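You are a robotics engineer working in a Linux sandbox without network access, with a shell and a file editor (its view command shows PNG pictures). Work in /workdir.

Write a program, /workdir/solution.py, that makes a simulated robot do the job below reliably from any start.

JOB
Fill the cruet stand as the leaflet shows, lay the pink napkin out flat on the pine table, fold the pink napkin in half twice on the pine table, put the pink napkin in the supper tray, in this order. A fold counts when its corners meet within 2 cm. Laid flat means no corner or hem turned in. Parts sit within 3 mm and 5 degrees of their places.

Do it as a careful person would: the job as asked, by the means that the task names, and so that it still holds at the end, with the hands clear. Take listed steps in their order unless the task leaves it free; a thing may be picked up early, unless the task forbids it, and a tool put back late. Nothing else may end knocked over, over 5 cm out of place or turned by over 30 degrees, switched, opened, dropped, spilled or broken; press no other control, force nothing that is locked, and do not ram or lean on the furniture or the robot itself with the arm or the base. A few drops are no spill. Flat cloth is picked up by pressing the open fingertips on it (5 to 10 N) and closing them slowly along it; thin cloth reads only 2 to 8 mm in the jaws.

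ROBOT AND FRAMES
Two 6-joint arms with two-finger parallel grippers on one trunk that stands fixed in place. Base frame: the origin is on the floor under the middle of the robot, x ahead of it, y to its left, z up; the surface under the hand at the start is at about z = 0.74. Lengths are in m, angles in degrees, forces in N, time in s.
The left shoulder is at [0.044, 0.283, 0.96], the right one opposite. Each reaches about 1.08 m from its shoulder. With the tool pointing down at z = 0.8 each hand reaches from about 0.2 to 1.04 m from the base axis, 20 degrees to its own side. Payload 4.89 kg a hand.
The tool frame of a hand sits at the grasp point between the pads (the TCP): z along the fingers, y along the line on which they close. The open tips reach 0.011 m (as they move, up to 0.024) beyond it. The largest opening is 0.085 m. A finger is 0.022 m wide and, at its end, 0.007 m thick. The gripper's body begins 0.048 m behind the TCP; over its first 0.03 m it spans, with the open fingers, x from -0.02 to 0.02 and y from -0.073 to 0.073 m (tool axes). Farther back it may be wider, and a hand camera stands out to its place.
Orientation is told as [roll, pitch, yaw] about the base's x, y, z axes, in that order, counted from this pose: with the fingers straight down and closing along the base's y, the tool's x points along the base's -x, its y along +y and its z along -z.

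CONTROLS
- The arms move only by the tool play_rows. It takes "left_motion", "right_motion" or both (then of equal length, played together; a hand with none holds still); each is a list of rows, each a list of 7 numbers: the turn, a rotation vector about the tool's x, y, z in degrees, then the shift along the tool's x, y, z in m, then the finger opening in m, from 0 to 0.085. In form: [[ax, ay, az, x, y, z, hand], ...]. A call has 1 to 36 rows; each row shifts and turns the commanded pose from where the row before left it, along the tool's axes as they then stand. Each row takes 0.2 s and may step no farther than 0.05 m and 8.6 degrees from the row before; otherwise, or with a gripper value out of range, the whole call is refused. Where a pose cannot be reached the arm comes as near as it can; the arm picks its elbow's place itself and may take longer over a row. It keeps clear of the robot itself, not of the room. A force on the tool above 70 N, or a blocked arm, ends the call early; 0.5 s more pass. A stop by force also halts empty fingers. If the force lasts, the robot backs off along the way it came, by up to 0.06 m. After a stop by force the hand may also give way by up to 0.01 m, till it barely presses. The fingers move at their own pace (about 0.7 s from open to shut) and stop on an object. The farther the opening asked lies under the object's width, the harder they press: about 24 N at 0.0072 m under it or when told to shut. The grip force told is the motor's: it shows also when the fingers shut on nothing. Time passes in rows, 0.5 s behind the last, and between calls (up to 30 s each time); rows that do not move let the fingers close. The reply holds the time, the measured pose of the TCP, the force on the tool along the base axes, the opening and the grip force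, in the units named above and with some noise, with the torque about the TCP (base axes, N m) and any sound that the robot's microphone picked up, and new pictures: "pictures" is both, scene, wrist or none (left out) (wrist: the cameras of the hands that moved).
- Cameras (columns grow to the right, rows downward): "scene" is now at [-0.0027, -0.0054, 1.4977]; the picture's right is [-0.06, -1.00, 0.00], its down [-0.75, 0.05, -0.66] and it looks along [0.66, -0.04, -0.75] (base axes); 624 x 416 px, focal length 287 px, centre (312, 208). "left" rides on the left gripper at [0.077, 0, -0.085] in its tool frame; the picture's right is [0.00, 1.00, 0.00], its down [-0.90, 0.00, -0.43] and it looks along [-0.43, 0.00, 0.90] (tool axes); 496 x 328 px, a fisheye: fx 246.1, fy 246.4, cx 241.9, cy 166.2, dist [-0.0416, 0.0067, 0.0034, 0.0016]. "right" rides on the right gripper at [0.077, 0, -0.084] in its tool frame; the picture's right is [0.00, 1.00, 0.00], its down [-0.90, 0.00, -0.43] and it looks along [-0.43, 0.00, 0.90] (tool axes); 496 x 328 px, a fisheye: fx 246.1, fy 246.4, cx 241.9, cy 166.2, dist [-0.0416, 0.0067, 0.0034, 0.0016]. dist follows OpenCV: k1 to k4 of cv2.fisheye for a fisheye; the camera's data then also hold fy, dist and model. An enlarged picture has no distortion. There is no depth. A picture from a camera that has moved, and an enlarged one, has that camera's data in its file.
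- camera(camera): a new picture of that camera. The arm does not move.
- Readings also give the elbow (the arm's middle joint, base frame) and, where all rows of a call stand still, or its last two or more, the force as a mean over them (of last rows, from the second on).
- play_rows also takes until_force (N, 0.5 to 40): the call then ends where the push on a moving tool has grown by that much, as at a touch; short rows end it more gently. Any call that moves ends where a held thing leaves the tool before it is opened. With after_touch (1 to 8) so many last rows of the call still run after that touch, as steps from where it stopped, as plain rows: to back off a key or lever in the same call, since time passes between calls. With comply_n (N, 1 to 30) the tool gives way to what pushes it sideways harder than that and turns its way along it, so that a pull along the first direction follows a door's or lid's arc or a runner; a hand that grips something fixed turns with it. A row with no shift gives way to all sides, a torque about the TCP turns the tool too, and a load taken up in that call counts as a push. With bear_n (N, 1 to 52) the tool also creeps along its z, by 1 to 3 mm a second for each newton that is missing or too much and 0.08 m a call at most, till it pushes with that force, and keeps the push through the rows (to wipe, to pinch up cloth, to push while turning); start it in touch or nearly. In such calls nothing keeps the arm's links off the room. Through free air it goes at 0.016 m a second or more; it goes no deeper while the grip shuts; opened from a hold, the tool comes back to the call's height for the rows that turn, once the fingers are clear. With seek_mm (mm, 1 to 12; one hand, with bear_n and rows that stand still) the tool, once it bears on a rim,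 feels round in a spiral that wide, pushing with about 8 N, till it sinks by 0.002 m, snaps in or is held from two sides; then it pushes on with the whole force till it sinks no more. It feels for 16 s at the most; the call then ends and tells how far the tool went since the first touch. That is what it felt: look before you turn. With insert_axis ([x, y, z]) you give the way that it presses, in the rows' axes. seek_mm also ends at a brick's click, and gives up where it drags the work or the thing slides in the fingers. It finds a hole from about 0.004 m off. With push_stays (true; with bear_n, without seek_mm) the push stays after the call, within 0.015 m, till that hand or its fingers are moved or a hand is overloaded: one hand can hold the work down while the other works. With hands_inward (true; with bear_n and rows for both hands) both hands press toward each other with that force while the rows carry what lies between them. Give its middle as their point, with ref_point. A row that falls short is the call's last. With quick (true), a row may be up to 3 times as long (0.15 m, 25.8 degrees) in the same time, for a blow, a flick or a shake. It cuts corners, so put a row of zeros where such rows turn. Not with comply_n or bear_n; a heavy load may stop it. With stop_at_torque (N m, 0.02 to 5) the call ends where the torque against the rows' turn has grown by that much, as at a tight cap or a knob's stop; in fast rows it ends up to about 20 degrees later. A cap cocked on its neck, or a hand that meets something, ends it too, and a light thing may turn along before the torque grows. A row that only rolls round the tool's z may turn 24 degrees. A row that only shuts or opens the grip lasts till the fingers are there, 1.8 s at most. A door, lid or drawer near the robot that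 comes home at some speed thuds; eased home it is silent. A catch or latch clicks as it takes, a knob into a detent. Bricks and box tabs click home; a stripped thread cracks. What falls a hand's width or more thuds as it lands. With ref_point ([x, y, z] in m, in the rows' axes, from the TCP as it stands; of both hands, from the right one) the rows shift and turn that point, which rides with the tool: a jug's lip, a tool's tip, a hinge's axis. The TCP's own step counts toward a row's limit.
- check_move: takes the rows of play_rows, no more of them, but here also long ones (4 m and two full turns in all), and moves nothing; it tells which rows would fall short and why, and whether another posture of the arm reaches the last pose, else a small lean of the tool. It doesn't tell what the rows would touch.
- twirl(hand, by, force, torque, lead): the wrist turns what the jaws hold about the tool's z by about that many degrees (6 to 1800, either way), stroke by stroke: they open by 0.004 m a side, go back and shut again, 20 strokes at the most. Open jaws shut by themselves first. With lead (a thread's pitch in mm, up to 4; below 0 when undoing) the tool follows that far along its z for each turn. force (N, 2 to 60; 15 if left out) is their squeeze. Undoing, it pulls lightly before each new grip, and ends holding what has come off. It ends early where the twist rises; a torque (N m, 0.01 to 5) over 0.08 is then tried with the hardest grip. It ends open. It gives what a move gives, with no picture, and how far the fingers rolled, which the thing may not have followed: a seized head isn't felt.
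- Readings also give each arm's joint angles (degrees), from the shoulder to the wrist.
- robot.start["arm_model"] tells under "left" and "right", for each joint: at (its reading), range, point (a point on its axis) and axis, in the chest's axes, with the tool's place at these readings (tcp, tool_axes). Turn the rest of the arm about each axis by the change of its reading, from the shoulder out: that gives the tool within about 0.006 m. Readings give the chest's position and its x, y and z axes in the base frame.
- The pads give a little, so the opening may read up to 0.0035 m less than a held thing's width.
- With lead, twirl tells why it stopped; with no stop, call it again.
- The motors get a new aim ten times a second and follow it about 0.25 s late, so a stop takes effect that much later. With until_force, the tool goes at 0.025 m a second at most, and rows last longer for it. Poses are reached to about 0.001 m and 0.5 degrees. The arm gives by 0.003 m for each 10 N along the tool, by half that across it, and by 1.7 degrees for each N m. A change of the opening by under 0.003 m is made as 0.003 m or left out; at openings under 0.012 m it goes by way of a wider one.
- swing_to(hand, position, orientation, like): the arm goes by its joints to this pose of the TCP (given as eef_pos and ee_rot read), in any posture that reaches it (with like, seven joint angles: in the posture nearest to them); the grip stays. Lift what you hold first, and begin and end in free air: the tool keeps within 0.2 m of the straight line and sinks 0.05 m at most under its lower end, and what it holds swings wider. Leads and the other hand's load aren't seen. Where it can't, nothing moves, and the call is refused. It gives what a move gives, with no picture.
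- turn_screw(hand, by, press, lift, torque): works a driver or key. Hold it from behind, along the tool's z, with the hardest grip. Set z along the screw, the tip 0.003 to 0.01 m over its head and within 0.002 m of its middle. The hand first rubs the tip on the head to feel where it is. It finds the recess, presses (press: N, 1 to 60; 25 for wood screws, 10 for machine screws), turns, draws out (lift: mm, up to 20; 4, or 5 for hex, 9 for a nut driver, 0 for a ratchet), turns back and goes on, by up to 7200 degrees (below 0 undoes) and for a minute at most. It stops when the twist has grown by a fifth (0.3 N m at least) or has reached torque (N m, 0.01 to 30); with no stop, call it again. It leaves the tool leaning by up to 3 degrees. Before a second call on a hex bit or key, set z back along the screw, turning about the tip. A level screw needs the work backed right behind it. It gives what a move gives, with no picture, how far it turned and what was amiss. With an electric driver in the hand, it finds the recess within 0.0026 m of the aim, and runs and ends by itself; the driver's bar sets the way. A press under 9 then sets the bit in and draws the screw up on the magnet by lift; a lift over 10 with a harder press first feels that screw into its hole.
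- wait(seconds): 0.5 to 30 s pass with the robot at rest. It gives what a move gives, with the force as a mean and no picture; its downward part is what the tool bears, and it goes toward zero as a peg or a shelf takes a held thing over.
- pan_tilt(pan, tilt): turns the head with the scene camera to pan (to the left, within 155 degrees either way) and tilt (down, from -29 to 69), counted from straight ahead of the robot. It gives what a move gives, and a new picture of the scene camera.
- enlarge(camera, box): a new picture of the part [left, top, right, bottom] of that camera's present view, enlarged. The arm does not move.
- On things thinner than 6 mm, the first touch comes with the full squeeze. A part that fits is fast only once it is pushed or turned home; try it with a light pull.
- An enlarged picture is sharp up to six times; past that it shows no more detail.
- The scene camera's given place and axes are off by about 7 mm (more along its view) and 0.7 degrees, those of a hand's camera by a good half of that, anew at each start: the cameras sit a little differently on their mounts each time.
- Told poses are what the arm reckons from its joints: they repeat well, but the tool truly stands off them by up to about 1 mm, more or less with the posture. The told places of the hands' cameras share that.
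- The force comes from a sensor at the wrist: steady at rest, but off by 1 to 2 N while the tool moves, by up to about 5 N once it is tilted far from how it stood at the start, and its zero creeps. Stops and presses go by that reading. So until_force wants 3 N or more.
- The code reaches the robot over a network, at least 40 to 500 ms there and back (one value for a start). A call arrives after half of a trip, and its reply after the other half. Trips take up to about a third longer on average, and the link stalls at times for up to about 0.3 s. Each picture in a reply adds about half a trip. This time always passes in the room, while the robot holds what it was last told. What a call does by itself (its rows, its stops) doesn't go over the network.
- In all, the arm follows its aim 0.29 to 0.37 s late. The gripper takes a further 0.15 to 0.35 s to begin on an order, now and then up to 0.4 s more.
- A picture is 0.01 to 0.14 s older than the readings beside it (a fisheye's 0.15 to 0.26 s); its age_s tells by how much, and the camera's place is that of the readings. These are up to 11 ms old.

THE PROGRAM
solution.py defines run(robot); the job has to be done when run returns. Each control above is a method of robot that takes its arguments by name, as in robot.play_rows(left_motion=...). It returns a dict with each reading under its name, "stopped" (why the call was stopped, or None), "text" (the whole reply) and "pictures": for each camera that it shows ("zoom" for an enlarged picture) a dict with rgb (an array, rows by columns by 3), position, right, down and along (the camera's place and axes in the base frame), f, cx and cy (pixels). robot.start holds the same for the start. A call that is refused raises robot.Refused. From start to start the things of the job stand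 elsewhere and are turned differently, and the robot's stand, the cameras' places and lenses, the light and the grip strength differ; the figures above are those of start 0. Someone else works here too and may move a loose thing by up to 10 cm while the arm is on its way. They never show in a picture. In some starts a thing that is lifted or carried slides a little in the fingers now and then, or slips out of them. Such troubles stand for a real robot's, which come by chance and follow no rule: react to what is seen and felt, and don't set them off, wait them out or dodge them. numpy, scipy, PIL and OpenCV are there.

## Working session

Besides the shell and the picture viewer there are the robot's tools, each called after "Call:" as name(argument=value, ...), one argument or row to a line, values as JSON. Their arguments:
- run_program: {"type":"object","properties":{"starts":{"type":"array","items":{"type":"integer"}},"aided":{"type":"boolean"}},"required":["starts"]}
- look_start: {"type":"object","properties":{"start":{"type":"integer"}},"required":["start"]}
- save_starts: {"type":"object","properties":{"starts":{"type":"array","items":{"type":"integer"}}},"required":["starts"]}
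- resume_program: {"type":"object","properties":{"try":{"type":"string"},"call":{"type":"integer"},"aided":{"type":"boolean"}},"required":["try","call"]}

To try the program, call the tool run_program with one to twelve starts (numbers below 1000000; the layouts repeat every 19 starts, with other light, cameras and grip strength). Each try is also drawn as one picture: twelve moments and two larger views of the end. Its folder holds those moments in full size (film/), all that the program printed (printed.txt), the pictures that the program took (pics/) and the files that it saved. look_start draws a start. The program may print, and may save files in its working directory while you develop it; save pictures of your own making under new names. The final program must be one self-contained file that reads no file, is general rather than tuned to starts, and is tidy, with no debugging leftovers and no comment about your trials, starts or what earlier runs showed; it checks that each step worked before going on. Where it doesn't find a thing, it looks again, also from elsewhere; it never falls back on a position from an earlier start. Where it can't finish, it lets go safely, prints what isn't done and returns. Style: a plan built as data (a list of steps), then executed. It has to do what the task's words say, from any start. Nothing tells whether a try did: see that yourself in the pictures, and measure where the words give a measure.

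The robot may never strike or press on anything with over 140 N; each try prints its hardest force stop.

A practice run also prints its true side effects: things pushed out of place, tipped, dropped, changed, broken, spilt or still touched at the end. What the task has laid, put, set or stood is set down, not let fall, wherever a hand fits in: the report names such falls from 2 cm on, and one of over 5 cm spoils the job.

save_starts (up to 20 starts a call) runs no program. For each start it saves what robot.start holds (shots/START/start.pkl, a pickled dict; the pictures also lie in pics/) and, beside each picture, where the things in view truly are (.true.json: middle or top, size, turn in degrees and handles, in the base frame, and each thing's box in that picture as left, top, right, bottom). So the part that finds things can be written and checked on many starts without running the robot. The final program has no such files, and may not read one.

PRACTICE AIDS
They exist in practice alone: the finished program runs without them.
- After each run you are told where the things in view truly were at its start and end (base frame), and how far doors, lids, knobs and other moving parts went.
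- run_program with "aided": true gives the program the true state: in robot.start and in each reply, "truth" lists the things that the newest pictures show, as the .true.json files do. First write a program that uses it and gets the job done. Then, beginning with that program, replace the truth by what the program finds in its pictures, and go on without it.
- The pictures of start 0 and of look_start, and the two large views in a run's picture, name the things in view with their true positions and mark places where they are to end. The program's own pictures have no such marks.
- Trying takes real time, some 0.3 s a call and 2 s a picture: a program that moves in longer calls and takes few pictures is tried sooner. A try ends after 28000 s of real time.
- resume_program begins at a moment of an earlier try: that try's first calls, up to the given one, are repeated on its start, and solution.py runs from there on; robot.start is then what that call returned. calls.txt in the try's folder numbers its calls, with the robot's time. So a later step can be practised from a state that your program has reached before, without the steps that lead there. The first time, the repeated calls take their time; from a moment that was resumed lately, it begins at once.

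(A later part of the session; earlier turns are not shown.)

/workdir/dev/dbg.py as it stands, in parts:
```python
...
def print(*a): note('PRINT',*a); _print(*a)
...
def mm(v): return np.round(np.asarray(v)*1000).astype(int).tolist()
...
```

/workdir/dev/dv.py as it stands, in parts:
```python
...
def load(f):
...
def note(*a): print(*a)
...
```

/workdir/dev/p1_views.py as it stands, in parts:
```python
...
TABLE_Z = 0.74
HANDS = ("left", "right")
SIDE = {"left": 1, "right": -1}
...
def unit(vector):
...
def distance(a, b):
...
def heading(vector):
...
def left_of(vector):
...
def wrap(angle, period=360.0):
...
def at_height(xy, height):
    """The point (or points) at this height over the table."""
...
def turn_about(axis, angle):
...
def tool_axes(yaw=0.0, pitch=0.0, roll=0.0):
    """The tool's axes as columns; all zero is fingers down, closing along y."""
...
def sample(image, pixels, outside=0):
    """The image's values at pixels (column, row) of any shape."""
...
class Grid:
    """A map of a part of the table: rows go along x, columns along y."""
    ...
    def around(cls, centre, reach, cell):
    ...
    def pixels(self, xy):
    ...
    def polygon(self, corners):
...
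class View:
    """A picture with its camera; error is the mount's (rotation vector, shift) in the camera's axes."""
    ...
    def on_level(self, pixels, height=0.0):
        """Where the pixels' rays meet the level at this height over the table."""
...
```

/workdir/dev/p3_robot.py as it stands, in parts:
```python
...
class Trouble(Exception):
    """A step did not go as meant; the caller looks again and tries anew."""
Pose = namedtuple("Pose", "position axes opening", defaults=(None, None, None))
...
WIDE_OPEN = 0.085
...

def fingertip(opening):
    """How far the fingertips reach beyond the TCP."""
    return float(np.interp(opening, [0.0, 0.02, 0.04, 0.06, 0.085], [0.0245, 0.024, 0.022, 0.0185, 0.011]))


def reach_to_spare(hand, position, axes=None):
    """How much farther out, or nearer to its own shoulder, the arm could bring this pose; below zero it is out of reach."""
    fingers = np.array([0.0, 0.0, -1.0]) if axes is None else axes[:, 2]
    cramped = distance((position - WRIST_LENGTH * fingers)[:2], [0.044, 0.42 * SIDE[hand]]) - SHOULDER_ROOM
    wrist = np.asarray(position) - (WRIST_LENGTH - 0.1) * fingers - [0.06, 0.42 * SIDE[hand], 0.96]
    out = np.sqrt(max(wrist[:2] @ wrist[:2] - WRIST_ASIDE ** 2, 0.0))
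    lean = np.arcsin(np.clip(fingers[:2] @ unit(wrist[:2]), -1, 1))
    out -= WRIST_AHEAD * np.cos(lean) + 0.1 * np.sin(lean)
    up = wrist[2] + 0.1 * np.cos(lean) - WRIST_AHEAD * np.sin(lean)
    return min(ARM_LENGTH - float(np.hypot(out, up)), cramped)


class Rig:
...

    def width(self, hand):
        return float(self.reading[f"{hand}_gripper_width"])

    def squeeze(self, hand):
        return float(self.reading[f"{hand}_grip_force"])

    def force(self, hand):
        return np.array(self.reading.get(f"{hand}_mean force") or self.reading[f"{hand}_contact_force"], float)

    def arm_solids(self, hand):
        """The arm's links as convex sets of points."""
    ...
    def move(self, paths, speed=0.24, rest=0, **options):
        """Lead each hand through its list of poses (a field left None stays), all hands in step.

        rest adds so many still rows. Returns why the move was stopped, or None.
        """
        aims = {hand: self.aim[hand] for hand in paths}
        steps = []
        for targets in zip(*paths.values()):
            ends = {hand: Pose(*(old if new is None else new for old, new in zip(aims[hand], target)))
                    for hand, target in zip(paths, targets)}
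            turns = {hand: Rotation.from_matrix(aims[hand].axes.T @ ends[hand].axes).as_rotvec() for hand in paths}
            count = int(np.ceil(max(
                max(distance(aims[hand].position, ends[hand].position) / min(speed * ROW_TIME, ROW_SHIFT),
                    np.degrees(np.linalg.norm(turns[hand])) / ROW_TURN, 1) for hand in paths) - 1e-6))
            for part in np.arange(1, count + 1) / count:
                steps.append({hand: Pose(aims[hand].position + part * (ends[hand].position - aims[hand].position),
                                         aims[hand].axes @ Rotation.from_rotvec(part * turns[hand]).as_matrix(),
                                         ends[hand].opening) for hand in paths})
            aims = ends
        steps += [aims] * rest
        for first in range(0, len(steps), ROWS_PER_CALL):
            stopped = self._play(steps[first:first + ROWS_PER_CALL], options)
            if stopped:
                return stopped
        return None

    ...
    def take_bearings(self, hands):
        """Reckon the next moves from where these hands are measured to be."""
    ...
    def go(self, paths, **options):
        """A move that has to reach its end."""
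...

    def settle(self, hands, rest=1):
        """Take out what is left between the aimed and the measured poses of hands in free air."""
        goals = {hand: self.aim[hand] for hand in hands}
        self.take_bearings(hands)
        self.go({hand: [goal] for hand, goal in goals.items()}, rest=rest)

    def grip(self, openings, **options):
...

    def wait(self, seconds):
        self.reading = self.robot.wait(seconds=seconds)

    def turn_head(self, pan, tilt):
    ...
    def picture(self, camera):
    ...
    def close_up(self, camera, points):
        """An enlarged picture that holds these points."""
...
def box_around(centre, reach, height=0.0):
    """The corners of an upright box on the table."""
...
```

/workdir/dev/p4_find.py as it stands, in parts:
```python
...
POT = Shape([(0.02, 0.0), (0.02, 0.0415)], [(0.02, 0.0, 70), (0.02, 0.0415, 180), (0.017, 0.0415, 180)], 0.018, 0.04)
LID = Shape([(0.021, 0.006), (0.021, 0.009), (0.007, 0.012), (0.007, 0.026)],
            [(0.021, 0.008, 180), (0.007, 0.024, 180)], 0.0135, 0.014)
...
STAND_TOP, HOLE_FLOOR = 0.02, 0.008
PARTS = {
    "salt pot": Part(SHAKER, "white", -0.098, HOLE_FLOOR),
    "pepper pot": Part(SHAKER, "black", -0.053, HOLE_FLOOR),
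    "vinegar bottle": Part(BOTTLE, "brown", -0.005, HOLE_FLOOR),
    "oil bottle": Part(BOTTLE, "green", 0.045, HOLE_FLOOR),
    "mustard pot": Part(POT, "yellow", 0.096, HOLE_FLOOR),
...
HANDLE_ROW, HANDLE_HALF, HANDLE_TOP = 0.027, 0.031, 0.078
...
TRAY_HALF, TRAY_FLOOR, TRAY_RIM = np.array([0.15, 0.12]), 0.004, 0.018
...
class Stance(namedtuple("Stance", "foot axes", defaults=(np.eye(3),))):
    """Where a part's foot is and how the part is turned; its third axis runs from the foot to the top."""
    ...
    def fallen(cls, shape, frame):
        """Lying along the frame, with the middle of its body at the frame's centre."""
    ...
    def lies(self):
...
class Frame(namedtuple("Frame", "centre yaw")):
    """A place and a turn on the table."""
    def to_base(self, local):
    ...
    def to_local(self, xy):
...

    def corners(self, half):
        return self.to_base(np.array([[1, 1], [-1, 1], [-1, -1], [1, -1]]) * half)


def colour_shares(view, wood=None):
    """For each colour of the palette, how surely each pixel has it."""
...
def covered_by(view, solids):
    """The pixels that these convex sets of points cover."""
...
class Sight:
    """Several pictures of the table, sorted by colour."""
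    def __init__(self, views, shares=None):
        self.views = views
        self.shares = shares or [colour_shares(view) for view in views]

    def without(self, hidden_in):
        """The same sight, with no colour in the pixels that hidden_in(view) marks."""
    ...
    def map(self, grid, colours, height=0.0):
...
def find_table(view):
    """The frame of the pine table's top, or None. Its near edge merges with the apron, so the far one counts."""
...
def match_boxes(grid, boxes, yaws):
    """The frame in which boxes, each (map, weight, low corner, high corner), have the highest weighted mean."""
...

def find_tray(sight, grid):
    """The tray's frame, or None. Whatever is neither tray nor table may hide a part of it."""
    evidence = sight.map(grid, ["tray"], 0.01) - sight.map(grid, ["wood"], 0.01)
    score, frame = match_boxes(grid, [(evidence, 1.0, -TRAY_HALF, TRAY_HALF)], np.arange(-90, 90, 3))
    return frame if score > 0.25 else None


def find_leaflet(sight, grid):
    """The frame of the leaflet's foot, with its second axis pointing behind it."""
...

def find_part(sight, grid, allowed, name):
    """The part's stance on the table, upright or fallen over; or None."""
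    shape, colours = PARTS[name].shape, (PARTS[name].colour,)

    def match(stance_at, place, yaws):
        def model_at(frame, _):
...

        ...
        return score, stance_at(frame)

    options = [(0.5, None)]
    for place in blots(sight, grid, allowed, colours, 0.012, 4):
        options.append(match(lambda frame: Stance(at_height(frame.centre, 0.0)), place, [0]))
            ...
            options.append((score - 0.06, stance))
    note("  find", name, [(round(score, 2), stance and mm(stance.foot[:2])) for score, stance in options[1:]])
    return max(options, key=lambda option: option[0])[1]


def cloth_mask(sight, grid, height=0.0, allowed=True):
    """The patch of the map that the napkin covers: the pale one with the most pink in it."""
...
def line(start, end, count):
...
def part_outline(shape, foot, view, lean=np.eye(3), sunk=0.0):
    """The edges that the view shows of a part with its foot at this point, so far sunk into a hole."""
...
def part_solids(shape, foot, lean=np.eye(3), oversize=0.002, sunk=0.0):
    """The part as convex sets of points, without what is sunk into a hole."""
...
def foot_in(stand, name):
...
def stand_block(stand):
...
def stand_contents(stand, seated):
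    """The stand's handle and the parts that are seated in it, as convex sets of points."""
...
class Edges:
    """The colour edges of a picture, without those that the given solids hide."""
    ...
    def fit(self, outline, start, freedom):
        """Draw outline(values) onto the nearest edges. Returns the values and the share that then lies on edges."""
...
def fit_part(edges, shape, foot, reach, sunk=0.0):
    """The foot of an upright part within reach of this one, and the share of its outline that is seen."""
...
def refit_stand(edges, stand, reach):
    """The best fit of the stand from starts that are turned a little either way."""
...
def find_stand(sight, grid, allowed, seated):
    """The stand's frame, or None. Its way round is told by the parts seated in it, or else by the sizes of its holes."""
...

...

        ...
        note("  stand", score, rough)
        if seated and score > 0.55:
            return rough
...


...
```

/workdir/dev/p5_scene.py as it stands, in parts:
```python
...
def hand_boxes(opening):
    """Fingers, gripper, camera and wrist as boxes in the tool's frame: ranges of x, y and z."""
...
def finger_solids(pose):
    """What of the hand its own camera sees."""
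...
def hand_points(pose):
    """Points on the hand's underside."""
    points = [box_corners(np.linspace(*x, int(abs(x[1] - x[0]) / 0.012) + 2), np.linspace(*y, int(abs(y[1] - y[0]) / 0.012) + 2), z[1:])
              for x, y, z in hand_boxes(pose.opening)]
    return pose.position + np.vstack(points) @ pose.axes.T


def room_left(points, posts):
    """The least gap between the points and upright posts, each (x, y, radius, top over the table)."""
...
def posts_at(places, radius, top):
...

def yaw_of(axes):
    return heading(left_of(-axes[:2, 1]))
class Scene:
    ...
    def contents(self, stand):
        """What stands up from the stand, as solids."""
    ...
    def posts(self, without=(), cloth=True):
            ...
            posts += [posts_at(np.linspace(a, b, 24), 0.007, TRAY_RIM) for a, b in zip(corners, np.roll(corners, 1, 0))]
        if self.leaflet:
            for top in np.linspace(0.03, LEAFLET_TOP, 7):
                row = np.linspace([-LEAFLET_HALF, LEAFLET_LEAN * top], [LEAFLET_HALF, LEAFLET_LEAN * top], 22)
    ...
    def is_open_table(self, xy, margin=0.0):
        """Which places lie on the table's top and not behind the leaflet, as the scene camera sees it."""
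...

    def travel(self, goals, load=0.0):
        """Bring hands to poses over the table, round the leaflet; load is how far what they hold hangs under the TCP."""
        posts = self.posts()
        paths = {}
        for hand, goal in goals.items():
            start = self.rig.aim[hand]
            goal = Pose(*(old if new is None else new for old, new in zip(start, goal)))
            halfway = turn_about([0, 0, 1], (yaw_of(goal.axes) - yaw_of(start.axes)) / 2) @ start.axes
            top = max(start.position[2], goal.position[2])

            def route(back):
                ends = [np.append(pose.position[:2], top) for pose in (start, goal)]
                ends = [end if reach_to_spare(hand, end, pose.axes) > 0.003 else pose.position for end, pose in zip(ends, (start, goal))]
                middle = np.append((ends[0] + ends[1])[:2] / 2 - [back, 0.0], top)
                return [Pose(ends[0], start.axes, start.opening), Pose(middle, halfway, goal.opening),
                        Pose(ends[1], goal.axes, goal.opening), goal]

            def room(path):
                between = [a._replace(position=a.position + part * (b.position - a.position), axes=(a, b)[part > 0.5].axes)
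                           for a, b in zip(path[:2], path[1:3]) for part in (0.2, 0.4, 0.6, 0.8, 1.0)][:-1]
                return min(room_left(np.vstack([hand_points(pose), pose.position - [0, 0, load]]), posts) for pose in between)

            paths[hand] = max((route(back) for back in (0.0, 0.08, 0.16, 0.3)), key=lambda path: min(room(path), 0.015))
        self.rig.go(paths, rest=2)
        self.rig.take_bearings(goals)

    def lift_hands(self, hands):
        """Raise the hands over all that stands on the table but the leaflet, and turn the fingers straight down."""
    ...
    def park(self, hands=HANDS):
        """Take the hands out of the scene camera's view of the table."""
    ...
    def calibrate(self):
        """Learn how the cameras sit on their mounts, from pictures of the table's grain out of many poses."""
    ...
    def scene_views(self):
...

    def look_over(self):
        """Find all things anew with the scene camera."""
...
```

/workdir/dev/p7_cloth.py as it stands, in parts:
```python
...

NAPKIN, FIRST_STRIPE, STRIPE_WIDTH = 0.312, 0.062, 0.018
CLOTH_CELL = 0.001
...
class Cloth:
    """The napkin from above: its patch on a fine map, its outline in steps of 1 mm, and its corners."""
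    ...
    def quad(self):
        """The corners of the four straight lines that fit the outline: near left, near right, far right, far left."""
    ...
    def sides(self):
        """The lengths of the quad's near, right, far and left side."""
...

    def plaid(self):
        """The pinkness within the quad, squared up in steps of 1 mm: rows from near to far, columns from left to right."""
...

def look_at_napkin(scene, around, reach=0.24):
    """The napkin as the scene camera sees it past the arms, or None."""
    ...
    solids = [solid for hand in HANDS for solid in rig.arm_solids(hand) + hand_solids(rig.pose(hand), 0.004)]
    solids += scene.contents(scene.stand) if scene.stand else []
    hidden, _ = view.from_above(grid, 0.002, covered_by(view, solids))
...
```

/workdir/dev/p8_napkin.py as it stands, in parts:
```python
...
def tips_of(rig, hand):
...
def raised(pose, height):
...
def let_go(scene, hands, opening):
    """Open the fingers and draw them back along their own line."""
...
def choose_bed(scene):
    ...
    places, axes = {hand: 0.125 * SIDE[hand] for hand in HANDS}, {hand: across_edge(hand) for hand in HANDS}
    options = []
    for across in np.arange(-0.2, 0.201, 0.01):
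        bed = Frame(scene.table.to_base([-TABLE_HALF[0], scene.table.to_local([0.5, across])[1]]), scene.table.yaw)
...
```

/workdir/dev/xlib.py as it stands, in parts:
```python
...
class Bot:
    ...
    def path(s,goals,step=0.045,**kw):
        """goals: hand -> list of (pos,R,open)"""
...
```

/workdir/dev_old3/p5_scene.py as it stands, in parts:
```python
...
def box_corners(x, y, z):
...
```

View /workdir/tmp/m.png

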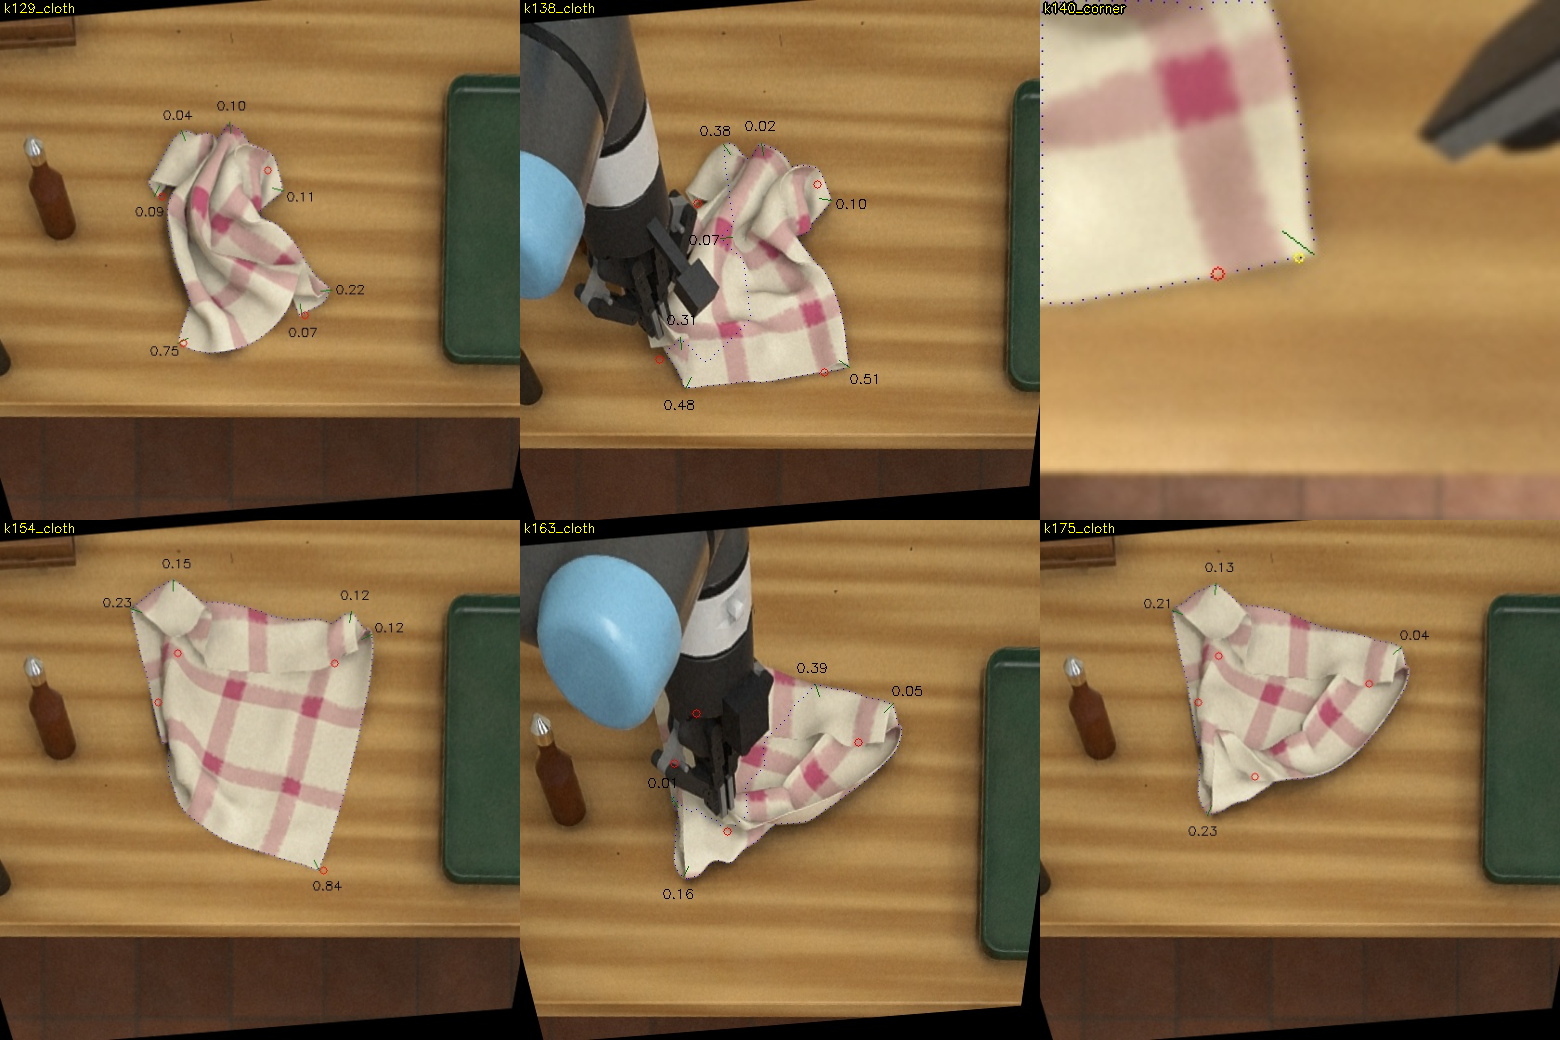

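```bash
cd /workdir; python3 - <<'E'
import re
def sub(f,a,b,n=1):
    s=open(f).read(); assert s.count(a)>=1,(f,a); open(f,'w').write(s.replace(a,b) if n==0 else s.replace(a,b,n))

# ---- p3
sub('dev/p3_robot.py','''    def settle(self, hands, rest=1):''','''    def lift(self, paths, **options):
        """A move up from what was pressed on. The push falling away may stop it once, as if a load had gone."""
        if self.move(paths, **options):
            self.go(paths, **options)

    def settle(self, hands, rest=1):''')

# ---- p4
sub('dev/p4_find.py','''def find_tray(sight, grid):
    """The tray's frame, or None. Whatever is neither tray nor table may hide a part of it."""
    evidence = sight.map(grid, ["tray"], 0.01) - sight.map(grid, ["wood"], 0.01)
    score, frame = match_boxes(grid, [(evidence, 1.0, -TRAY_HALF, TRAY_HALF)], np.arange(-90, 90, 3))
    return frame if score > 0.25 else None
''','''def find_tray(sight, grid, known=None):
    """The tray's frame, or None; the known one if that fits about as well. What is neither tray nor table may hide a part of it."""
    evidence = sight.map(grid, ["tray"], 0.01) - sight.map(grid, ["wood"], 0.01)
    score, frame = match_boxes(grid, [(evidence, 1.0, -TRAY_HALF, TRAY_HALF)], np.arange(-90, 90, 3))
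    note("  tray", score, frame, known and evidence[grid.polygon(known.corners(TRAY_HALF))].mean())
    if known and evidence[grid.polygon(known.corners(TRAY_HALF))].mean() > score - 0.08:
        return known
    return frame if score > 0.25 else None
''')
sub('dev/p4_find.py','''def find_part(sight, grid, allowed, name):
    """The part's stance on the table, upright or fallen over; or None."""''','''def find_part(sight, grid, allowed, name, ruled_out=()):
    """The part's stance on the table, upright or fallen over, but none of those ruled out; or None."""''')
sub('dev/p4_find.py','''    options = [(0.5, None)]
    for place''','''    options = []
    for place''')
sub('dev/p4_find.py','''    note("  find", name, [(round(score, 2), stance and mm(stance.foot[:2])) for score, stance in options[1:]])
    return max(options, key=lambda option: option[0])[1]''','''    options = [(score, stance) for score, stance in options if all(distance(stance.foot, other.foot) > 0.01 for other in ruled_out)]
    note("  find", name, sorted([(round(score, 2), mm(stance.foot[:2]), "L" * int(stance.lies())) for score, stance in options])[::-1][:3])
    return max(options + [(0.58, None)], key=lambda option: option[0])[1]''')
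sub('dev/p4_find.py','if seated and score > 0.55:','if seated and score > 0.45:')
sub('dev/p4_find.py','''    def corners(self, half):''','''    def is_near(self, other, shift, turn, period=360.0):
        return distance(self.centre, other.centre) < shift and abs(wrap(self.yaw - other.yaw, period)) < turn

    def towards(self, other, part):
        """The frame so far on the way to another."""
        return Frame(self.centre + part * (other.centre - self.centre), self.yaw + part * wrap(other.yaw - self.yaw))

    def corners(self, half):''')
sub('dev/p4_find.py','self.shares = shares or [colour_shares(view) for view in views]','self.shares = shares or [colour_shares(view) for view in views]')

# ---- p5
s=open('dev/p5_scene.py').read()
s=s.replace('''    """Points on the hand's underside."""
    points = [box_corners(np.linspace(*x, int(abs(x[1] - x[0]) / 0.012) + 2), np.linspace(*y, int(abs(y[1] - y[0]) / 0.012) + 2), z[1:])
              for x, y, z in hand_boxes(pose.opening)]
    return pose.position + np.vstack(points) @ pose.axes.T
''','''    """Points on the hand's underside."""
    upright = pose.axes[2, 2] < -0.85
    points = [box_corners(*(np.linspace(*span, int(abs(span[1] - span[0]) / 0.012) + 2) for span in (x, y)),
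                          z[1:] if upright else np.linspace(*z, 3)) for x, y, z in hand_boxes(pose.opening)]
    return pose.position + np.vstack(points) @ pose.axes.T
''')
a=s.index('def yaw_of(axes):')
s=s[:a]+'''def part_posts(shape, stance):
    if stance.lies():
        radius, length = shape.profile[1][0], shape.profile[-1][1]
        return posts_at(stance.foot[:2] + np.outer(np.linspace(0.01, length - 0.01, 6), stance.axes[:2, 2]), radius + 0.002, 2 * radius)
    return np.vstack([posts_at(stance.foot[:2], radius, stance.foot[2] - TABLE_Z + height) for radius, height in shape.profile[1:]])


def tray_posts(tray):
    corners = tray.corners(TRAY_HALF - 0.005)
    return np.vstack([posts_at(np.linspace(a, b, 24), 0.007, TRAY_RIM) for a, b in zip(corners, np.roll(corners, 1, 0))])


def yaw_of(axes):
    return heading(left_of(-axes[:2, 1]))


class Scene:
    """What is known of the table and the things on it."""

    def __init__(self, rig):
        self.rig = rig
        self.wood = {}                                  # the table's colour in each hand's camera
        self.table = self.grid = self.leaflet = self.stand = None
        self.tray = self.tray_home = None               # it has a home while it stands aside
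        self.loose = {}                                 # the stances of the parts on the table
        self.ruled_out = {name: [] for name in PARTS}   # stances that a closer look has not borne out
        self.hold = None                                # the part that is in the fingers
        self.seated = []                                # the parts that are in their places
        self.cloth = np.empty((0, 2))                   # points that the napkin covers
        self.bed = None                                 # the frame at the table's edge where it is spread and folded
        self.open_way = None                            # from its middle to where its four corners come together

    def posts(self, without=(), cloth=True):
        """All that stands on the table, as posts."""
        posts = [posts_at(self.cloth if cloth else [], 0.008, 0.04)]
        stances = dict(self.loose)
        if self.stand:
            stances.update({name: Stance(foot_in(self.stand, name)) for name in self.seated})
            block = box_corners(np.linspace(-0.115, 0.115, 17), (-0.026, 0.0, 0.026), [0])[:, :2]
            handle = np.linspace([-HANDLE_HALF, HANDLE_ROW], [HANDLE_HALF, HANDLE_ROW], 11)
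            posts += [posts_at(self.stand.to_base(block), 0.011, STAND_TOP), posts_at(self.stand.to_base(handle), 0.0035, HANDLE_TOP)]
        posts += [part_posts(PARTS[name].shape, stance) for name, stance in stances.items() if name not in without]
        if self.tray:
            posts.append(tray_posts(self.tray))
'''+s[s.index('        if self.leaflet:\n            for top'):s.index('    def travel(self')]+'''    def travel(self, goals, load=0.0):
        """Bring hands to poses over the table, round the leaflet and each other; load is how far what they hold hangs under the TCP."""
        posts = self.posts()
        starts = {hand: self.rig.aim[hand] for hand in goals}
        goals = {hand: completed(goal, starts[hand]) for hand, goal in goals.items()}
        apart = sum(SIDE[hand] * (starts[hand].position[1] + goals[hand].position[1]) / 2 for hand in goals)
        aside = max(0.3 - apart, 0.0) / 2 if len(goals) > 1 else 0.0

        def route(hand, back):
            start, goal = starts[hand], goals[hand]
            halfway = turn_about([0, 0, 1], (yaw_of(goal.axes) - yaw_of(start.axes)) / 2) @ start.axes
            top = max(start.position[2], goal.position[2])
            ends = [np.append(pose.position[:2], top) for pose in (start, goal)]
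            ends = [end if reach_to_spare(hand, end, pose.axes) > 0.003 else pose.position for end, pose in zip(ends, (start, goal))]
            middle = np.append((ends[0] + ends[1])[:2] / 2 + [-back, aside * SIDE[hand]], top)
            return [start._replace(position=ends[0]), Pose(middle, halfway, goal.opening), goal._replace(position=ends[1]), goal]

        def room(path):
            between = [a._replace(position=a.position + part * (b.position - a.position), axes=(a, b)[part > 0.5].axes)
                       for a, b in zip(path[:2], path[1:3]) for part in (0.2, 0.4, 0.6, 0.8, 1.0)][:-1]
            return min(0.015, *(room_left(np.vstack([hand_points(pose), pose.position - [0, 0, load]]), posts) for pose in between))

        self.rig.go({hand: max((route(hand, back) for back in (0.0, 0.08, 0.16, 0.3)), key=room) for hand in goals}, rest=2)
        self.rig.take_bearings(goals)

'''+s[s.index('    def lift_hands(self'):s.index('    def look_over(self)')]+'''    def hand_sight(self, hand, view):
        """This view of the hand's camera, sorted by colour, without the fingers."""
        fingers = covered_by(view, finger_solids(self.rig.pose(hand)))
        return Sight([view], [colour_shares(view, self.wood[hand])]).without(lambda _: fingers)

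    def sight_from_above(self):
        """The table as the hands' cameras see it from several places over it."""
        sight = Sight([])
        for ahead, across in ((-0.24, 0.42), (-0.24, 0.17), (-0.02, 0.17), (-0.02, 0.42)):
            self.travel({hand: Pose(at_height(self.table.to_base([ahead, across * SIDE[hand]]), 0.31), tool_axes(), WIDE_OPEN) for hand in HANDS})
            for hand in HANDS:
                sight += self.hand_sight(hand, self.rig.picture(hand))
        self.park()
        return sight

    def look_over(self, *wanted):
        """Find all things anew with the scene camera. What is wanted and not seen is then sought with the hands' cameras."""
        self.park()
        sight, known = Sight(self.scene_views()), self.stand
        self.leaflet = find_leaflet(sight, self.grid) or self.leaflet
        self.stand = find_stand(sight, self.grid, self.is_open_table(self.grid.xy), self.seated)
        if known and (not self.stand or self.stand.is_near(known, 0.01, 6)):
            self.stand = known
        self.tray, self.loose, self.cloth = None, {}, np.empty((0, 2))
        self.take_in(sight)
        if self.missing(wanted):
            self.ruled_out.update({name: [] for name in self.missing(wanted) if name in PARTS})
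            self.take_in(self.sight_from_above())
        if self.missing(wanted):
            raise Trouble(f"the {self.missing(wanted)[0]} is nowhere to be seen")

    def missing(self, wanted):
        found = {"stand": self.stand, "tray": self.tray, "napkin": len(self.cloth), **self.loose}
        return [name for name in wanted if not found.get(name)]

    def take_in(self, sight):
        """Add what this sight shows to the things found so far."""
        allowed = self.is_open_table(self.grid.xy)
        self.tray = self.tray or find_tray(sight, self.grid)
        self.stand = self.stand or find_stand(sight, self.grid, allowed, self.seated)
        if self.stand:
            sight = sight.without(lambda view: covered_by(view, [stand_block(self.stand), *stand_contents(self.stand, self.seated)]))
        for name in self.missing(set(PARTS) - set(self.seated)):
            stance = find_part(sight, self.grid, allowed, name, self.ruled_out[name])
            if stance:
                self.loose[name] = stance
        cloth = None if len(self.cloth) else cloth_mask(sight, self.grid, 0.015, allowed)
        if cloth is not None:
            self.cloth = self.grid.xy[::3, ::3][cloth[::3, ::3]]
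            for stance in self.loose.values():
                self.cloth = self.cloth[np.linalg.norm(self.cloth - stance.foot[:2], axis=1) > 0.03]


def survey(scene):
    scene.find_table()
    scene.calibrate()
    scene.look_over("stand", "tray", "napkin", *PARTS)
'''
open('dev/p5_scene.py','w').write(s)
sub('dev/p3_robot.py','''def fingertip(opening):''','''def completed(pose, before):
    """The pose with the fields that it leaves open taken from the one before."""
    return Pose(*(old if new is None else new for old, new in zip(before, pose)))


def fingertip(opening):''')
sub('dev/p3_robot.py','''            ends = {hand: Pose(*(old if new is None else new for old, new in zip(aims[hand], target)))
                    for hand, target in zip(paths, targets)}''','''            ends = {hand: completed(target, aims[hand]) for hand, target in zip(paths, targets)}''')
E
cat > dev/p6_cruet.py <<'E'


# ---------------------------------------------------------------- handling the parts

LOOK_HEIGHT, CARRY_HEIGHT = 0.155, 0.122
GRIP_PLAY, RELEASE_PLAY = 0.02, 0.008
FALLEN_PITCH = -30


class Hold(namedtuple("Hold", "name hand width foot axes")):
    """A part in the fingers: their opening, and the part's foot and axes in the tool's frame."""

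    @classmethod
    def of(cls, rig, name, hand, stance):
        pose = rig.pose(hand)
        return cls(name, hand, pose.opening, pose.axes.T @ (stance.foot - pose.position), pose.axes.T @ stance.axes)

    def stance(self, rig):
        pose = rig.pose(self.hand)
        return Stance(pose.position + pose.axes @ self.foot, pose.axes @ self.axes)

    def lasts(self, rig):
        return abs(rig.width(self.hand) - self.width) < 0.005

    def standing(self, foot, axes):
        """The pose nearest to these axes in which the part stands upright with its foot at this point."""
        top = axes @ self.axes[:, 2]
        axes = turn_about(np.cross(top, [0, 0, 1]), np.degrees(np.arccos(min(top[2], 1.0)))) @ axes
        return Pose(foot - axes @ self.foot, axes)


def grip_pose(shape, foot, yaw, pitch, play):
    axes = tool_axes(yaw, pitch)
    tips = foot + [0, 0, shape.tips + 0.011 * abs(np.sin(np.radians(pitch)))]
    return Pose(tips - axes[:, 2] * fingertip(shape.held), axes, shape.held + play)


def best_grip(hand, shape, foot, pitch, play, posts):
    """(merit, pose) of the way round to hold a part at this place that leaves the hand the most room."""
    options = [(-1.0, None)]
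    for yaw in range(-120, 121, 10):
        pose = grip_pose(shape, foot, yaw, pitch, play)
        if reach_to_spare(hand, pose.position + [0, 0, CARRY_HEIGHT + 0.01], pose.axes) > 0.004:
            room = room_left(hand_points(pose), posts)
            options.append((min(room, 0.008) + 0.1 * min(room, 0.025) - 1e-5 * abs(yaw) - 2e-4 * abs(pitch), pose))
    return max(options, key=lambda option: option[0])


def best_seating(scene, name, hand, pitch):
    """(merit, pose) of the hand that holds the part in its place."""
    posts = scene.posts(without=[name, "mustard pot"] if PARTS[name].shape is LID else [name])
    return best_grip(hand, PARTS[name].shape, foot_in(scene.stand, name), pitch, RELEASE_PLAY, posts)


def choose_grip(scene, name):
    """The hand and its poses for taking the part, if it is on the table, and for setting it into the stand."""
    options = []
    for hand, pitch in itertools.product(HANDS, (0, -15, -28)):
        take = put = best_seating(scene, name, hand, pitch)
        if name in scene.loose:
            take = best_grip(hand, PARTS[name].shape, scene.loose[name].foot, pitch, GRIP_PLAY, scene.posts(without=[name]))
        options.append((min(take[0], put[0]), hand, take[1], put[1]))
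        if options[-1][0] > 0.004:
            break
    merit, *choice = max(options, key=lambda option: option[0])
    if merit < -0.02:
        raise Trouble(f"no hand can reach both the {name} and its place")
    return choice


def hand_edges(scene, hand, points, solids=()):
    """The edges in a close-up of these points from the hand's camera."""
    rig = scene.rig
    return Edges(rig.close_up(hand, points), [*finger_solids(rig.pose(hand)), *solids])


def close_on(scene, name, hand, pose, width):
    """Go down to the pose by feel, and close the fingers on the part, which has this width there."""
    rig = scene.rig
    if rig.move({hand: [pose]}, until_force=4):
        raise Trouble(f"the fingers met something on their way down to the {name}")
    rig.grip({hand: 0.0})
    rig.go({hand: [Pose()]})
    note("grip", name, rig.width(hand), rig.squeeze(hand))
    if abs(rig.width(hand) - width + 0.001) > 0.004:
        raise Trouble(f"the fingers did not close on the {name}")


def take_part(scene, name, hand, pose):
    """Look at the upright part from close by, close the fingers on it and note how it sits in them."""
    rig, shape, foot = scene.rig, PARTS[name].shape, scene.loose[name].foot
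    height = shape.profile[-1][1]
    scene.travel({hand: pose._replace(position=at_height(pose.position, LOOK_HEIGHT), opening=0.07)})
    seen, support = fit_part(hand_edges(scene, hand, box_around(foot, 0.04, height)), shape, foot, 0.012)
    note("look", name, seen, support)
    if support < 0.65:
        scene.ruled_out[name].append(scene.loose[name])
        raise Trouble(f"the {name} is not where it was")
    pose = pose._replace(position=pose.position + seen - foot)
    above = pose.position + [0, 0, height - shape.tips + 0.008]
    rig.go({hand: [pose._replace(position=at_height(above, LOOK_HEIGHT))]})
    rig.go({hand: [Pose(np.maximum(above, at_height(above, 0.13)))]})
    close_on(scene, name, hand, pose, shape.held)
    foot, support = fit_part(hand_edges(scene, hand, box_around(seen, 0.03, height)), shape, seen, 0.005)
    note("held", name, foot, support, mm(foot - seen))
    if support < 0.5:
        raise Trouble(f"the {name} does not sit well in the fingers")
    del scene.loose[name]
    scene.hold = Hold.of(rig, name, hand, Stance(foot))


def review_hold(scene):
    """See whether the part has slid or swung between the fingers, and take note if so."""
    rig, hold = scene.rig, scene.hold
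    if not hold.lasts(rig):
        raise Trouble(f"the {hold.name} has slipped out of the fingers")
    shape, tool, (foot, axes) = PARTS[hold.name].shape, rig.pose(hold.hand).axes, hold.stance(rig)
    edges = hand_edges(scene, hold.hand, np.vstack(part_solids(shape, foot, axes) + [foot - [0, 0, 0.02]]))
    pivot = foot + axes[:, 2] * (shape.tips + 0.01)

    def moved(values):
        swing = turn_about(tool[:, 1], values[2])
        return Stance(pivot + swing @ (foot - pivot) + tool[:, [0, 2]] @ values[:2], swing @ axes)

    def outline(values):
        stance = moved(values)
        return part_outline(shape, stance.foot, edges.view, stance.axes)

    fits = [edges.fit(outline, [0.0, slide, swing], np.array([0.002, 0.003, 4.0])) for slide in (0.0, 0.008) for swing in (0, -6, 6)]
    values, support = max(fits, key=lambda fit: fit[1])
    note("review", hold.name, fits[0][0] * [1000, 1000, 1], fits[0][1], "best", values * [1000, 1000, 1], support)
    if support < fits[0][1] + 0.15:
        values, support = fits[0]
    if support > 0.6 and np.any(np.abs(values) > [0.002, 0.004, 2.5]):
        note("  SLID")
        scene.hold = Hold.of(rig, hold.name, hold.hand, moved(values))


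def set_on_table(scene, axes):
    """Stand the held part on the freest spot near the hand, with the tool about in these axes, and let it go."""
    rig, hold, posts = scene.rig, scene.hold, scene.posts()
    hand = hold.hand

    def holding(spot, height):
        return hold.standing(at_height(spot, height), axes)._replace(opening=0.0)

    def merit(spot):
        low, high = holding(spot, 0.0), holding(spot, CARRY_HEIGHT)
        return (min(reach_to_spare(hand, pose.position, pose.axes) - 0.02 for pose in (low, high)) > 0,
                min(room_left(hand_points(low._replace(opening=0.07)), posts), 0.025)
                + room_left(at_height([spot], 0.0), posts) - 0.02 * distance(spot, rig.aim[hand].position[:2]))

    spots = Grid((0.45, -0.3), (0.85, 0.55), 0.03).xy.reshape(-1, 2)
    spots = spots[scene.is_open_table(spots, 0.08)]
    spot = max(spots[np.any(np.abs(scene.tray.to_local(spots)) > TRAY_HALF, 1)] if scene.tray else spots, key=merit)
    rig.go({hand: [raised(rig.aim[hand], max(TABLE_Z + CARRY_HEIGHT - hold.stance(rig).foot[2], 0.0))]}, speed=0.15)
    over = holding(spot, CARRY_HEIGHT)
    scene.travel({hand: over._replace(axes=tool_axes(yaw_of(axes)))}, load=hold.foot[2])
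    rig.go({hand: [over, holding(spot, 0.025)]}, speed=0.12)
    rig.move({hand: [holding(spot, -0.01)]}, until_force=4)
    note("set on table", hold.stance(rig))
    scene.hold = None
    let_go(scene, [hand], 0.07)
    rig.go({hand: [raised(rig.aim[hand], CARRY_HEIGHT)]})


def fallen_grip(hand, shape, stance):
    """The pose for taking a fallen part by its waist, with the hand leaning over its top."""
    radius, length = shape.profile[1]
    yaw = -SIDE[hand] * np.clip(-SIDE[hand] * heading(-stance.axes[:, 2]), -150, 179)
    axes = tool_axes(yaw, FALLEN_PITCH)
    waist = stance.foot + 0.6 * length * stance.axes[:, 2]
    tips = waist + axes[:, 2] * (radius - 0.009) / -axes[2, 2]
    return Pose(tips - axes[:, 2] * fingertip(2 * radius), axes, 2 * radius + 0.03)


def stand_up(scene, name):
    """Take a part that has fallen over, turn it upright and set it on the table."""
    rig, shape, stance = scene.rig, PARTS[name].shape, scene.loose[name]

    def merit(hand):
        pose = fallen_grip(hand, shape, stance)
        return min(reach_to_spare(hand, raised(pose, CARRY_HEIGHT).position, pose.axes), 0.05) + 0.05 * (pose.axes[:2, 2] @ -stance.axes[:2, 2])

    for _ in range(3):
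        hand = max(HANDS, key=merit)
        scene.travel({hand: raised(fallen_grip(hand, shape, stance), CARRY_HEIGHT)._replace(opening=WIDE_OPEN)})
        sight = scene.hand_sight(hand, rig.close_up(hand, box_around(stance.foot, 0.11, 0.04)))
        expected, stance = stance, find_part(sight, Grid.around(stance.foot, 0.08, 0.004), True, name)
        note("fallen", expected, stance)
        if not stance or not stance.lies():
            scene.ruled_out[name].append(expected)
            raise Trouble(f"the {name} is not where it was")
        if stance.axes[:, 2] @ expected.axes[:, 2] > 0.9:
            break
    pose = fallen_grip(hand, shape, stance)
    rig.go({hand: [raised(pose, CARRY_HEIGHT), raised(pose, 0.04)]}, speed=0.12)
    close_on(scene, name, hand, pose, 2 * shape.profile[1][0])
    del scene.loose[name]
    aligned = Frame(tips_of(rig, hand)[:2], yaw_of(pose.axes) + 180)
    body = aligned.to_local(stance.foot + stance.axes[:, 2] * shape.profile[1][1] / 2)
    scene.hold = Hold.of(rig, name, hand, Stance.fallen(shape, Frame(aligned.to_base([body[0], 0.0]), aligned.yaw)))
    set_on_table(scene, tool_axes(110 * SIDE[hand], FALLEN_PITCH + 90))


# ---------------------------------------------------------------- filling the stand

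def sight_place(scene, reach):
    """Where the held part's foot is to go, as the hand's camera sees it now; or None."""
    hold = scene.hold
    part, solids = PARTS[hold.name], part_solids(PARTS[hold.name].shape, *hold.stance(scene.rig))
    if part.shape is LID:
        pot = foot_in(scene.stand, "mustard pot")
        seen, support = fit_part(hand_edges(scene, hold.hand, box_around(pot, 0.04, 0.05), solids), POT, pot, reach, STAND_TOP)
        note("hole", hold.name, seen, support)
        return at_height(seen, part.seat) if support > 0.6 else None
    near = Frame(scene.stand.to_base([np.clip(part.hole, -0.04, 0.04), 0.0]), scene.stand.yaw)
    edges = hand_edges(scene, hold.hand, at_height(near.corners((0.095, 0.045)), STAND_TOP), solids + stand_contents(scene.stand, scene.seated))
    stand, support = refit_stand(edges, scene.stand, reach)
    note("hole", hold.name, foot_in(stand, hold.name), stand.yaw, support)
    if support < 0.55:
        return None
    scene.stand = stand
    return foot_in(stand, hold.name)


def set_in_place(scene, axes):
    """Carry the held part over its place, with the tool about in these axes, and lower it until it stands there."""
    rig, name, hand = scene.rig, scene.hold.name, scene.hold.hand
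    part, goal = PARTS[name], foot_in(scene.stand, name)
    depth = 0.006 if part.shape is LID else STAND_TOP - part.seat

    def holding(height):
        return {hand: [scene.hold.standing(goal + [0, 0, height], axes)]}

    def way_left():
        return scene.hold.stance(rig).foot[2] - goal[2]

    rig.go({hand: [raised(rig.aim[hand], CARRY_HEIGHT)]}, speed=0.15)
    scene.travel({hand: holding(CARRY_HEIGHT - part.seat)[hand][0]}, load=scene.hold.foot[2])
    review_hold(scene)
    goal = sight_place(scene, 0.01)
    if goal is None:
        raise Trouble("the stand is not where it was")
    rig.go(holding(CARRY_HEIGHT - part.seat), speed=0.12)
    rig.go(holding(depth + 0.03), speed=0.12)
    rig.settle([hand])
    review_hold(scene)
    again = sight_place(scene, 0.004)
    goal = goal if again is None else again
    rig.go(holding(depth + 0.015), speed=0.06)
    rig.settle([hand])
    rig.move(holding(-0.005), speed=0.01, until_force=4)
    note("down", name, scene.hold.stance(rig).foot - goal, rig.force(hand))
    if way_left() > depth - 0.003:
        rig.move({hand: [Pose()] * 3}, bear_n=8, seek_mm=3, insert_axis=(rig.aim[hand].axes.T @ [0, 0, -1]).tolist())
        note("sought", name, scene.hold.stance(rig).foot - goal, rig.reading["text"][:600])
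    elif way_left() > 0.002:
        rig.move({hand: [raised(rig.aim[hand], -way_left() - 0.003)]}, speed=0.01, until_force=8)
        note("pushed", name, scene.hold.stance(rig).foot - goal)
    if way_left() > max(depth - 0.002, 0.006):
        raise Trouble(f"the {name} does not go into its place")
    scene.hold = None
    rig.grip({hand: part.shape.held + RELEASE_PLAY})
    rig.go({hand: [Pose()]})
    rig.lift({hand: [Pose(at_height(rig.aim[hand].position, LOOK_HEIGHT + 0.01))]}, speed=0.12)


def is_in_place(scene, name, hand, pose):
    """Whether the hand's camera, over this pose, sees the part in its place."""
    part, goal = PARTS[name], foot_in(scene.stand, name)
    scene.travel({hand: Pose(at_height(pose.position, LOOK_HEIGHT + 0.01), pose.axes, 0.07)})
    edges = hand_edges(scene, hand, box_around(goal, 0.035, part.seat + part.shape.profile[-1][1]))
    seen, support = fit_part(edges, part.shape, goal, 0.005, STAND_TOP - part.seat)
    note("seated", name, seen - goal, support)
    return support > 0.62 and distance(seen, goal) < 0.004


def seat_part(scene, name):
    if name not in scene.loose:
        hand, _, seating = choose_grip(scene, name)
        if is_in_place(scene, name, hand, seating):
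            scene.seated.append(name)
            return
        scene.look_over(name)
    if scene.loose[name].lies():
        stand_up(scene, name)
        scene.look_over(name)
        if scene.loose[name].lies():
            raise Trouble(f"the {name} has fallen over again")
    hand, taking, seating = choose_grip(scene, name)
    take_part(scene, name, hand, taking)
    set_in_place(scene, seating.axes)
    if not is_in_place(scene, name, hand, seating):
        raise Trouble(f"the {name} does not sit in its place")
    scene.seated.append(name)
E
```

```text
(no output)
```

```bash
cd /workdir; python3 - <<'E'
def sub(f,a,b):
    s=open(f).read(); assert s.count(a)==1,(f,a,s.count(a)); open(f,'w').write(s.replace(a,b))
sub('dev/p5_scene.py','''        self.stand = find_stand(sight, self.grid, self.is_open_table(self.grid.xy), self.seated)
        if known and (not self.stand or self.stand.is_near(known, 0.01, 6)):
            self.stand = known
        self.tray, self.loose, self.cloth = None, {}, np.empty((0, 2))
        self.take_in(sight)
        if self.missing(wanted):
            self.ruled_out.update({name: [] for name in self.missing(wanted) if name in PARTS})
            self.take_in(self.sight_from_above())
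        if self.missing(wanted):''','''        self.stand, self.tray, self.loose, self.cloth = None, None, {}, np.empty((0, 2))
        self.take_in(sight)
        if self.missing(wanted):
            self.ruled_out.update({name: [] for name in self.missing(wanted) if name in PARTS})
            self.take_in(self.sight_from_above())
        if known and self.stand and self.stand.is_near(known, 0.01, 6):
            self.stand = known
        if self.missing(wanted):''')
sub('dev/p5_scene.py','''def yaw_of(axes):
    return heading(left_of(-axes[:2, 1]))


''','')
sub('dev/p3_robot.py','''def reach_to_spare(''','''def yaw_of(axes):
    return heading(left_of(-axes[:2, 1]))


def raised(pose, height):
    return pose._replace(position=pose.position + [0, 0, height])


def drawn_back(pose):
    return pose._replace(position=pose.position - 0.034 * pose.axes[:, 2])


def reach_to_spare(''')
sub('dev/p3_robot.py','''    def wait(self, seconds):
        self.reading = self.robot.wait(seconds=seconds)
''','''    def let_go(self, hands, opening):
        """Open the fingers and draw them back along their own line."""
        self.grip({hand: opening for hand in hands})
        self.lift({hand: [drawn_back(self.aim[hand])] for hand in hands}, speed=0.06)
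''')
sub('dev/p3_robot.py','''    def width(self, hand):''','''    def tips(self, hand):
        """Where the shut fingertips are aimed."""
        return self.aim[hand].position + self.aim[hand].axes[:, 2] * fingertip(0.0)

    def width(self, hand):''')
sub('dev/p3_robot.py','''    def squeeze(self, hand):
        return float(self.reading[f"{hand}_grip_force"])

    def force(self, hand):
        return np.array(self.reading.get(f"{hand}_mean force") or self.reading[f"{hand}_contact_force"], float)

''','')
s=open('dev/p6_cruet.py').read()
s=s.replace('let_go(scene, [hand], 0.07)','rig.let_go([hand], 0.07)').replace('tips_of(rig, hand)','rig.tips(hand)').replace(', rig.squeeze(hand))',')').replace(', rig.force(hand))',')')
open('dev/p6_cruet.py','w').write(s)

# ---- p7
s=open('dev/p7_cloth.py').read()
a,b=s.index('    def plaid(self):'),s.index('def look_at_napkin')
s=s[:a]+'''    def first_stripe(self, side):
        """How far in from this side of the quad (0 is the near one, 1 the right) the first stripe runs along it."""
        start, end, after, before = np.roll(self.quad(), -side, 0)
        depths = np.arange(0.035, 0.105, 0.001)
        points = np.linspace(start, end, 40)[:, None] + depths[:, None] * unit(after + before - start - end)
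        return float(depths[ndimage.gaussian_filter1d(sample(self.pink, self.grid.pixels(points)).mean(0), 5).argmax()])

    def stray(self):
        """How far each point of the outline lies from the quad."""
        polygon = self.quad().astype(np.float32)
        return np.abs([cv2.pointPolygonTest(polygon, tuple(point), True) for point in self.outline])

    def near_side_is_whole(self):
        """Whether the side that faces the robot is about as long and as straight as a hem."""
        left, right, _, _ = self.quad()
        near = Frame(left, heading(left - right) - 90).to_local(self.outline)[:, 0] < 0.07
        return abs(distance(left, right) - NAPKIN) < 0.022 and self.stray()[near].max() < 0.022

    def is_folded(self, times, play=0.014):
        """Whether the outline is that of the napkin laid flat and then folded in half so many times."""
        note("  shape?", times, self.sides(), np.percentile(self.stray(), [88, 100]))
        wanted = NAPKIN / np.array([(1, 1), (1, 2), (2, 2)][times] * 2)
        misfit = min(np.abs(np.roll(self.sides(), turn) - wanted - 0.002).max() for turn in (0, 1))
        return misfit < play and np.percentile(self.stray(), 88 if times else 100) < 0.7 * play


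'''+s[b:]
s=s.replace('solids += scene.contents(scene.stand) if scene.stand else []','solids += stand_contents(scene.stand, scene.seated) if scene.stand else []')
s=s.replace('NAPKIN, FIRST_STRIPE, STRIPE_WIDTH = 0.312, 0.062, 0.018','NAPKIN, STRIPE_WIDTH = 0.312, 0.018')
open('dev/p7_cloth.py','w').write(s)
E
cat > dev/e9.py <<'E'
exec(open('/workdir/dev/ds.py').read())
def show_cloth(*a): pass
import re
for run in sys.argv[1:]:
    st=pickle.load(open(f'/workdir/runs/{run}/state.pkl','rb'))
    for f in sorted(glob.glob(f'/workdir/runs/{run}/k*_cloth.jpg')):
        n=int(os.path.basename(f)[1:4]); g=f'/workdir/runs/{run}/pics/{n:03d}_zoom.png'
        if not os.path.exists(g): continue
        view=View(load(g),st['errors']['scene']); c=view.on_level(view.size/2); grid=Grid.around(c,0.3,0.001); sight=Sight([view])
        m=cloth_mask(sight,grid,0.002)
        if m is None: continue
        cl=Cloth(grid,m,sight.map(grid,['pink'],0.002))
        print(run,n,mm(cl.sides()),'stray',mm(np.percentile(cl.stray(),[88,100])),'whole',cl.near_side_is_whole(),'stripes',mm([cl.first_stripe(k) for k in range(4)]))
E
python3 dev/e9.py 042_start0 042_start1 042_start7 042_start12 042_start16 042_start5 040_start2 040_start6 040_start14
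```

```text
042_start1 200 [257, 194, 124, 115] stray [34, 42] whole False stripes [83, 104, 53, 54]
042_start7 216 [173, 260, 141, 101] stray [40, 66] whole False stripes [73, 48, 35, 91]
042_start16 274 [431, 359, 176, 373] stray [39, 56] whole False stripes [78, 95, 81, 90]
042_start5 275 [110, 79, 110, 79] stray [68, 102] whole False stripes [35, 104, 43, 84]
040_start6 75 [294, 177, 480, 328] stray [120, 167] whole False stripes [97, 51, 104, 104]
040_start6 127 [100, 84, 100, 84] stray [105, 128] whole False stripes [49, 84, 35, 85]
040_start6 227 [94, 166, 94, 166] stray [155, 199] whole False stripes [35, 35, 98, 90]
040_start6 273 [366, 230, 410, 309] stray [116, 171] whole False stripes [35, 80, 86, 104]
040_start6 279 [405, 297, 273, 240] stray [41, 67] whole False stripes [35, 63, 54, 104]
040_start6 308 [776, 305, 161, 404] stray [67, 97] whole False stripes [67, 104, 63, 104]
040_start6 339 [93, 167, 93, 167] stray [154, 198] whole False stripes [36, 35, 35, 88]
040_start6 408 [822, 226, 192, 803] stray [90, 170] whole False stripes [104, 53, 62, 84]
040_start14 261 [401, 34, 614, 529] stray [111, 160] whole False stripes [104, 104, 104, 89]
```

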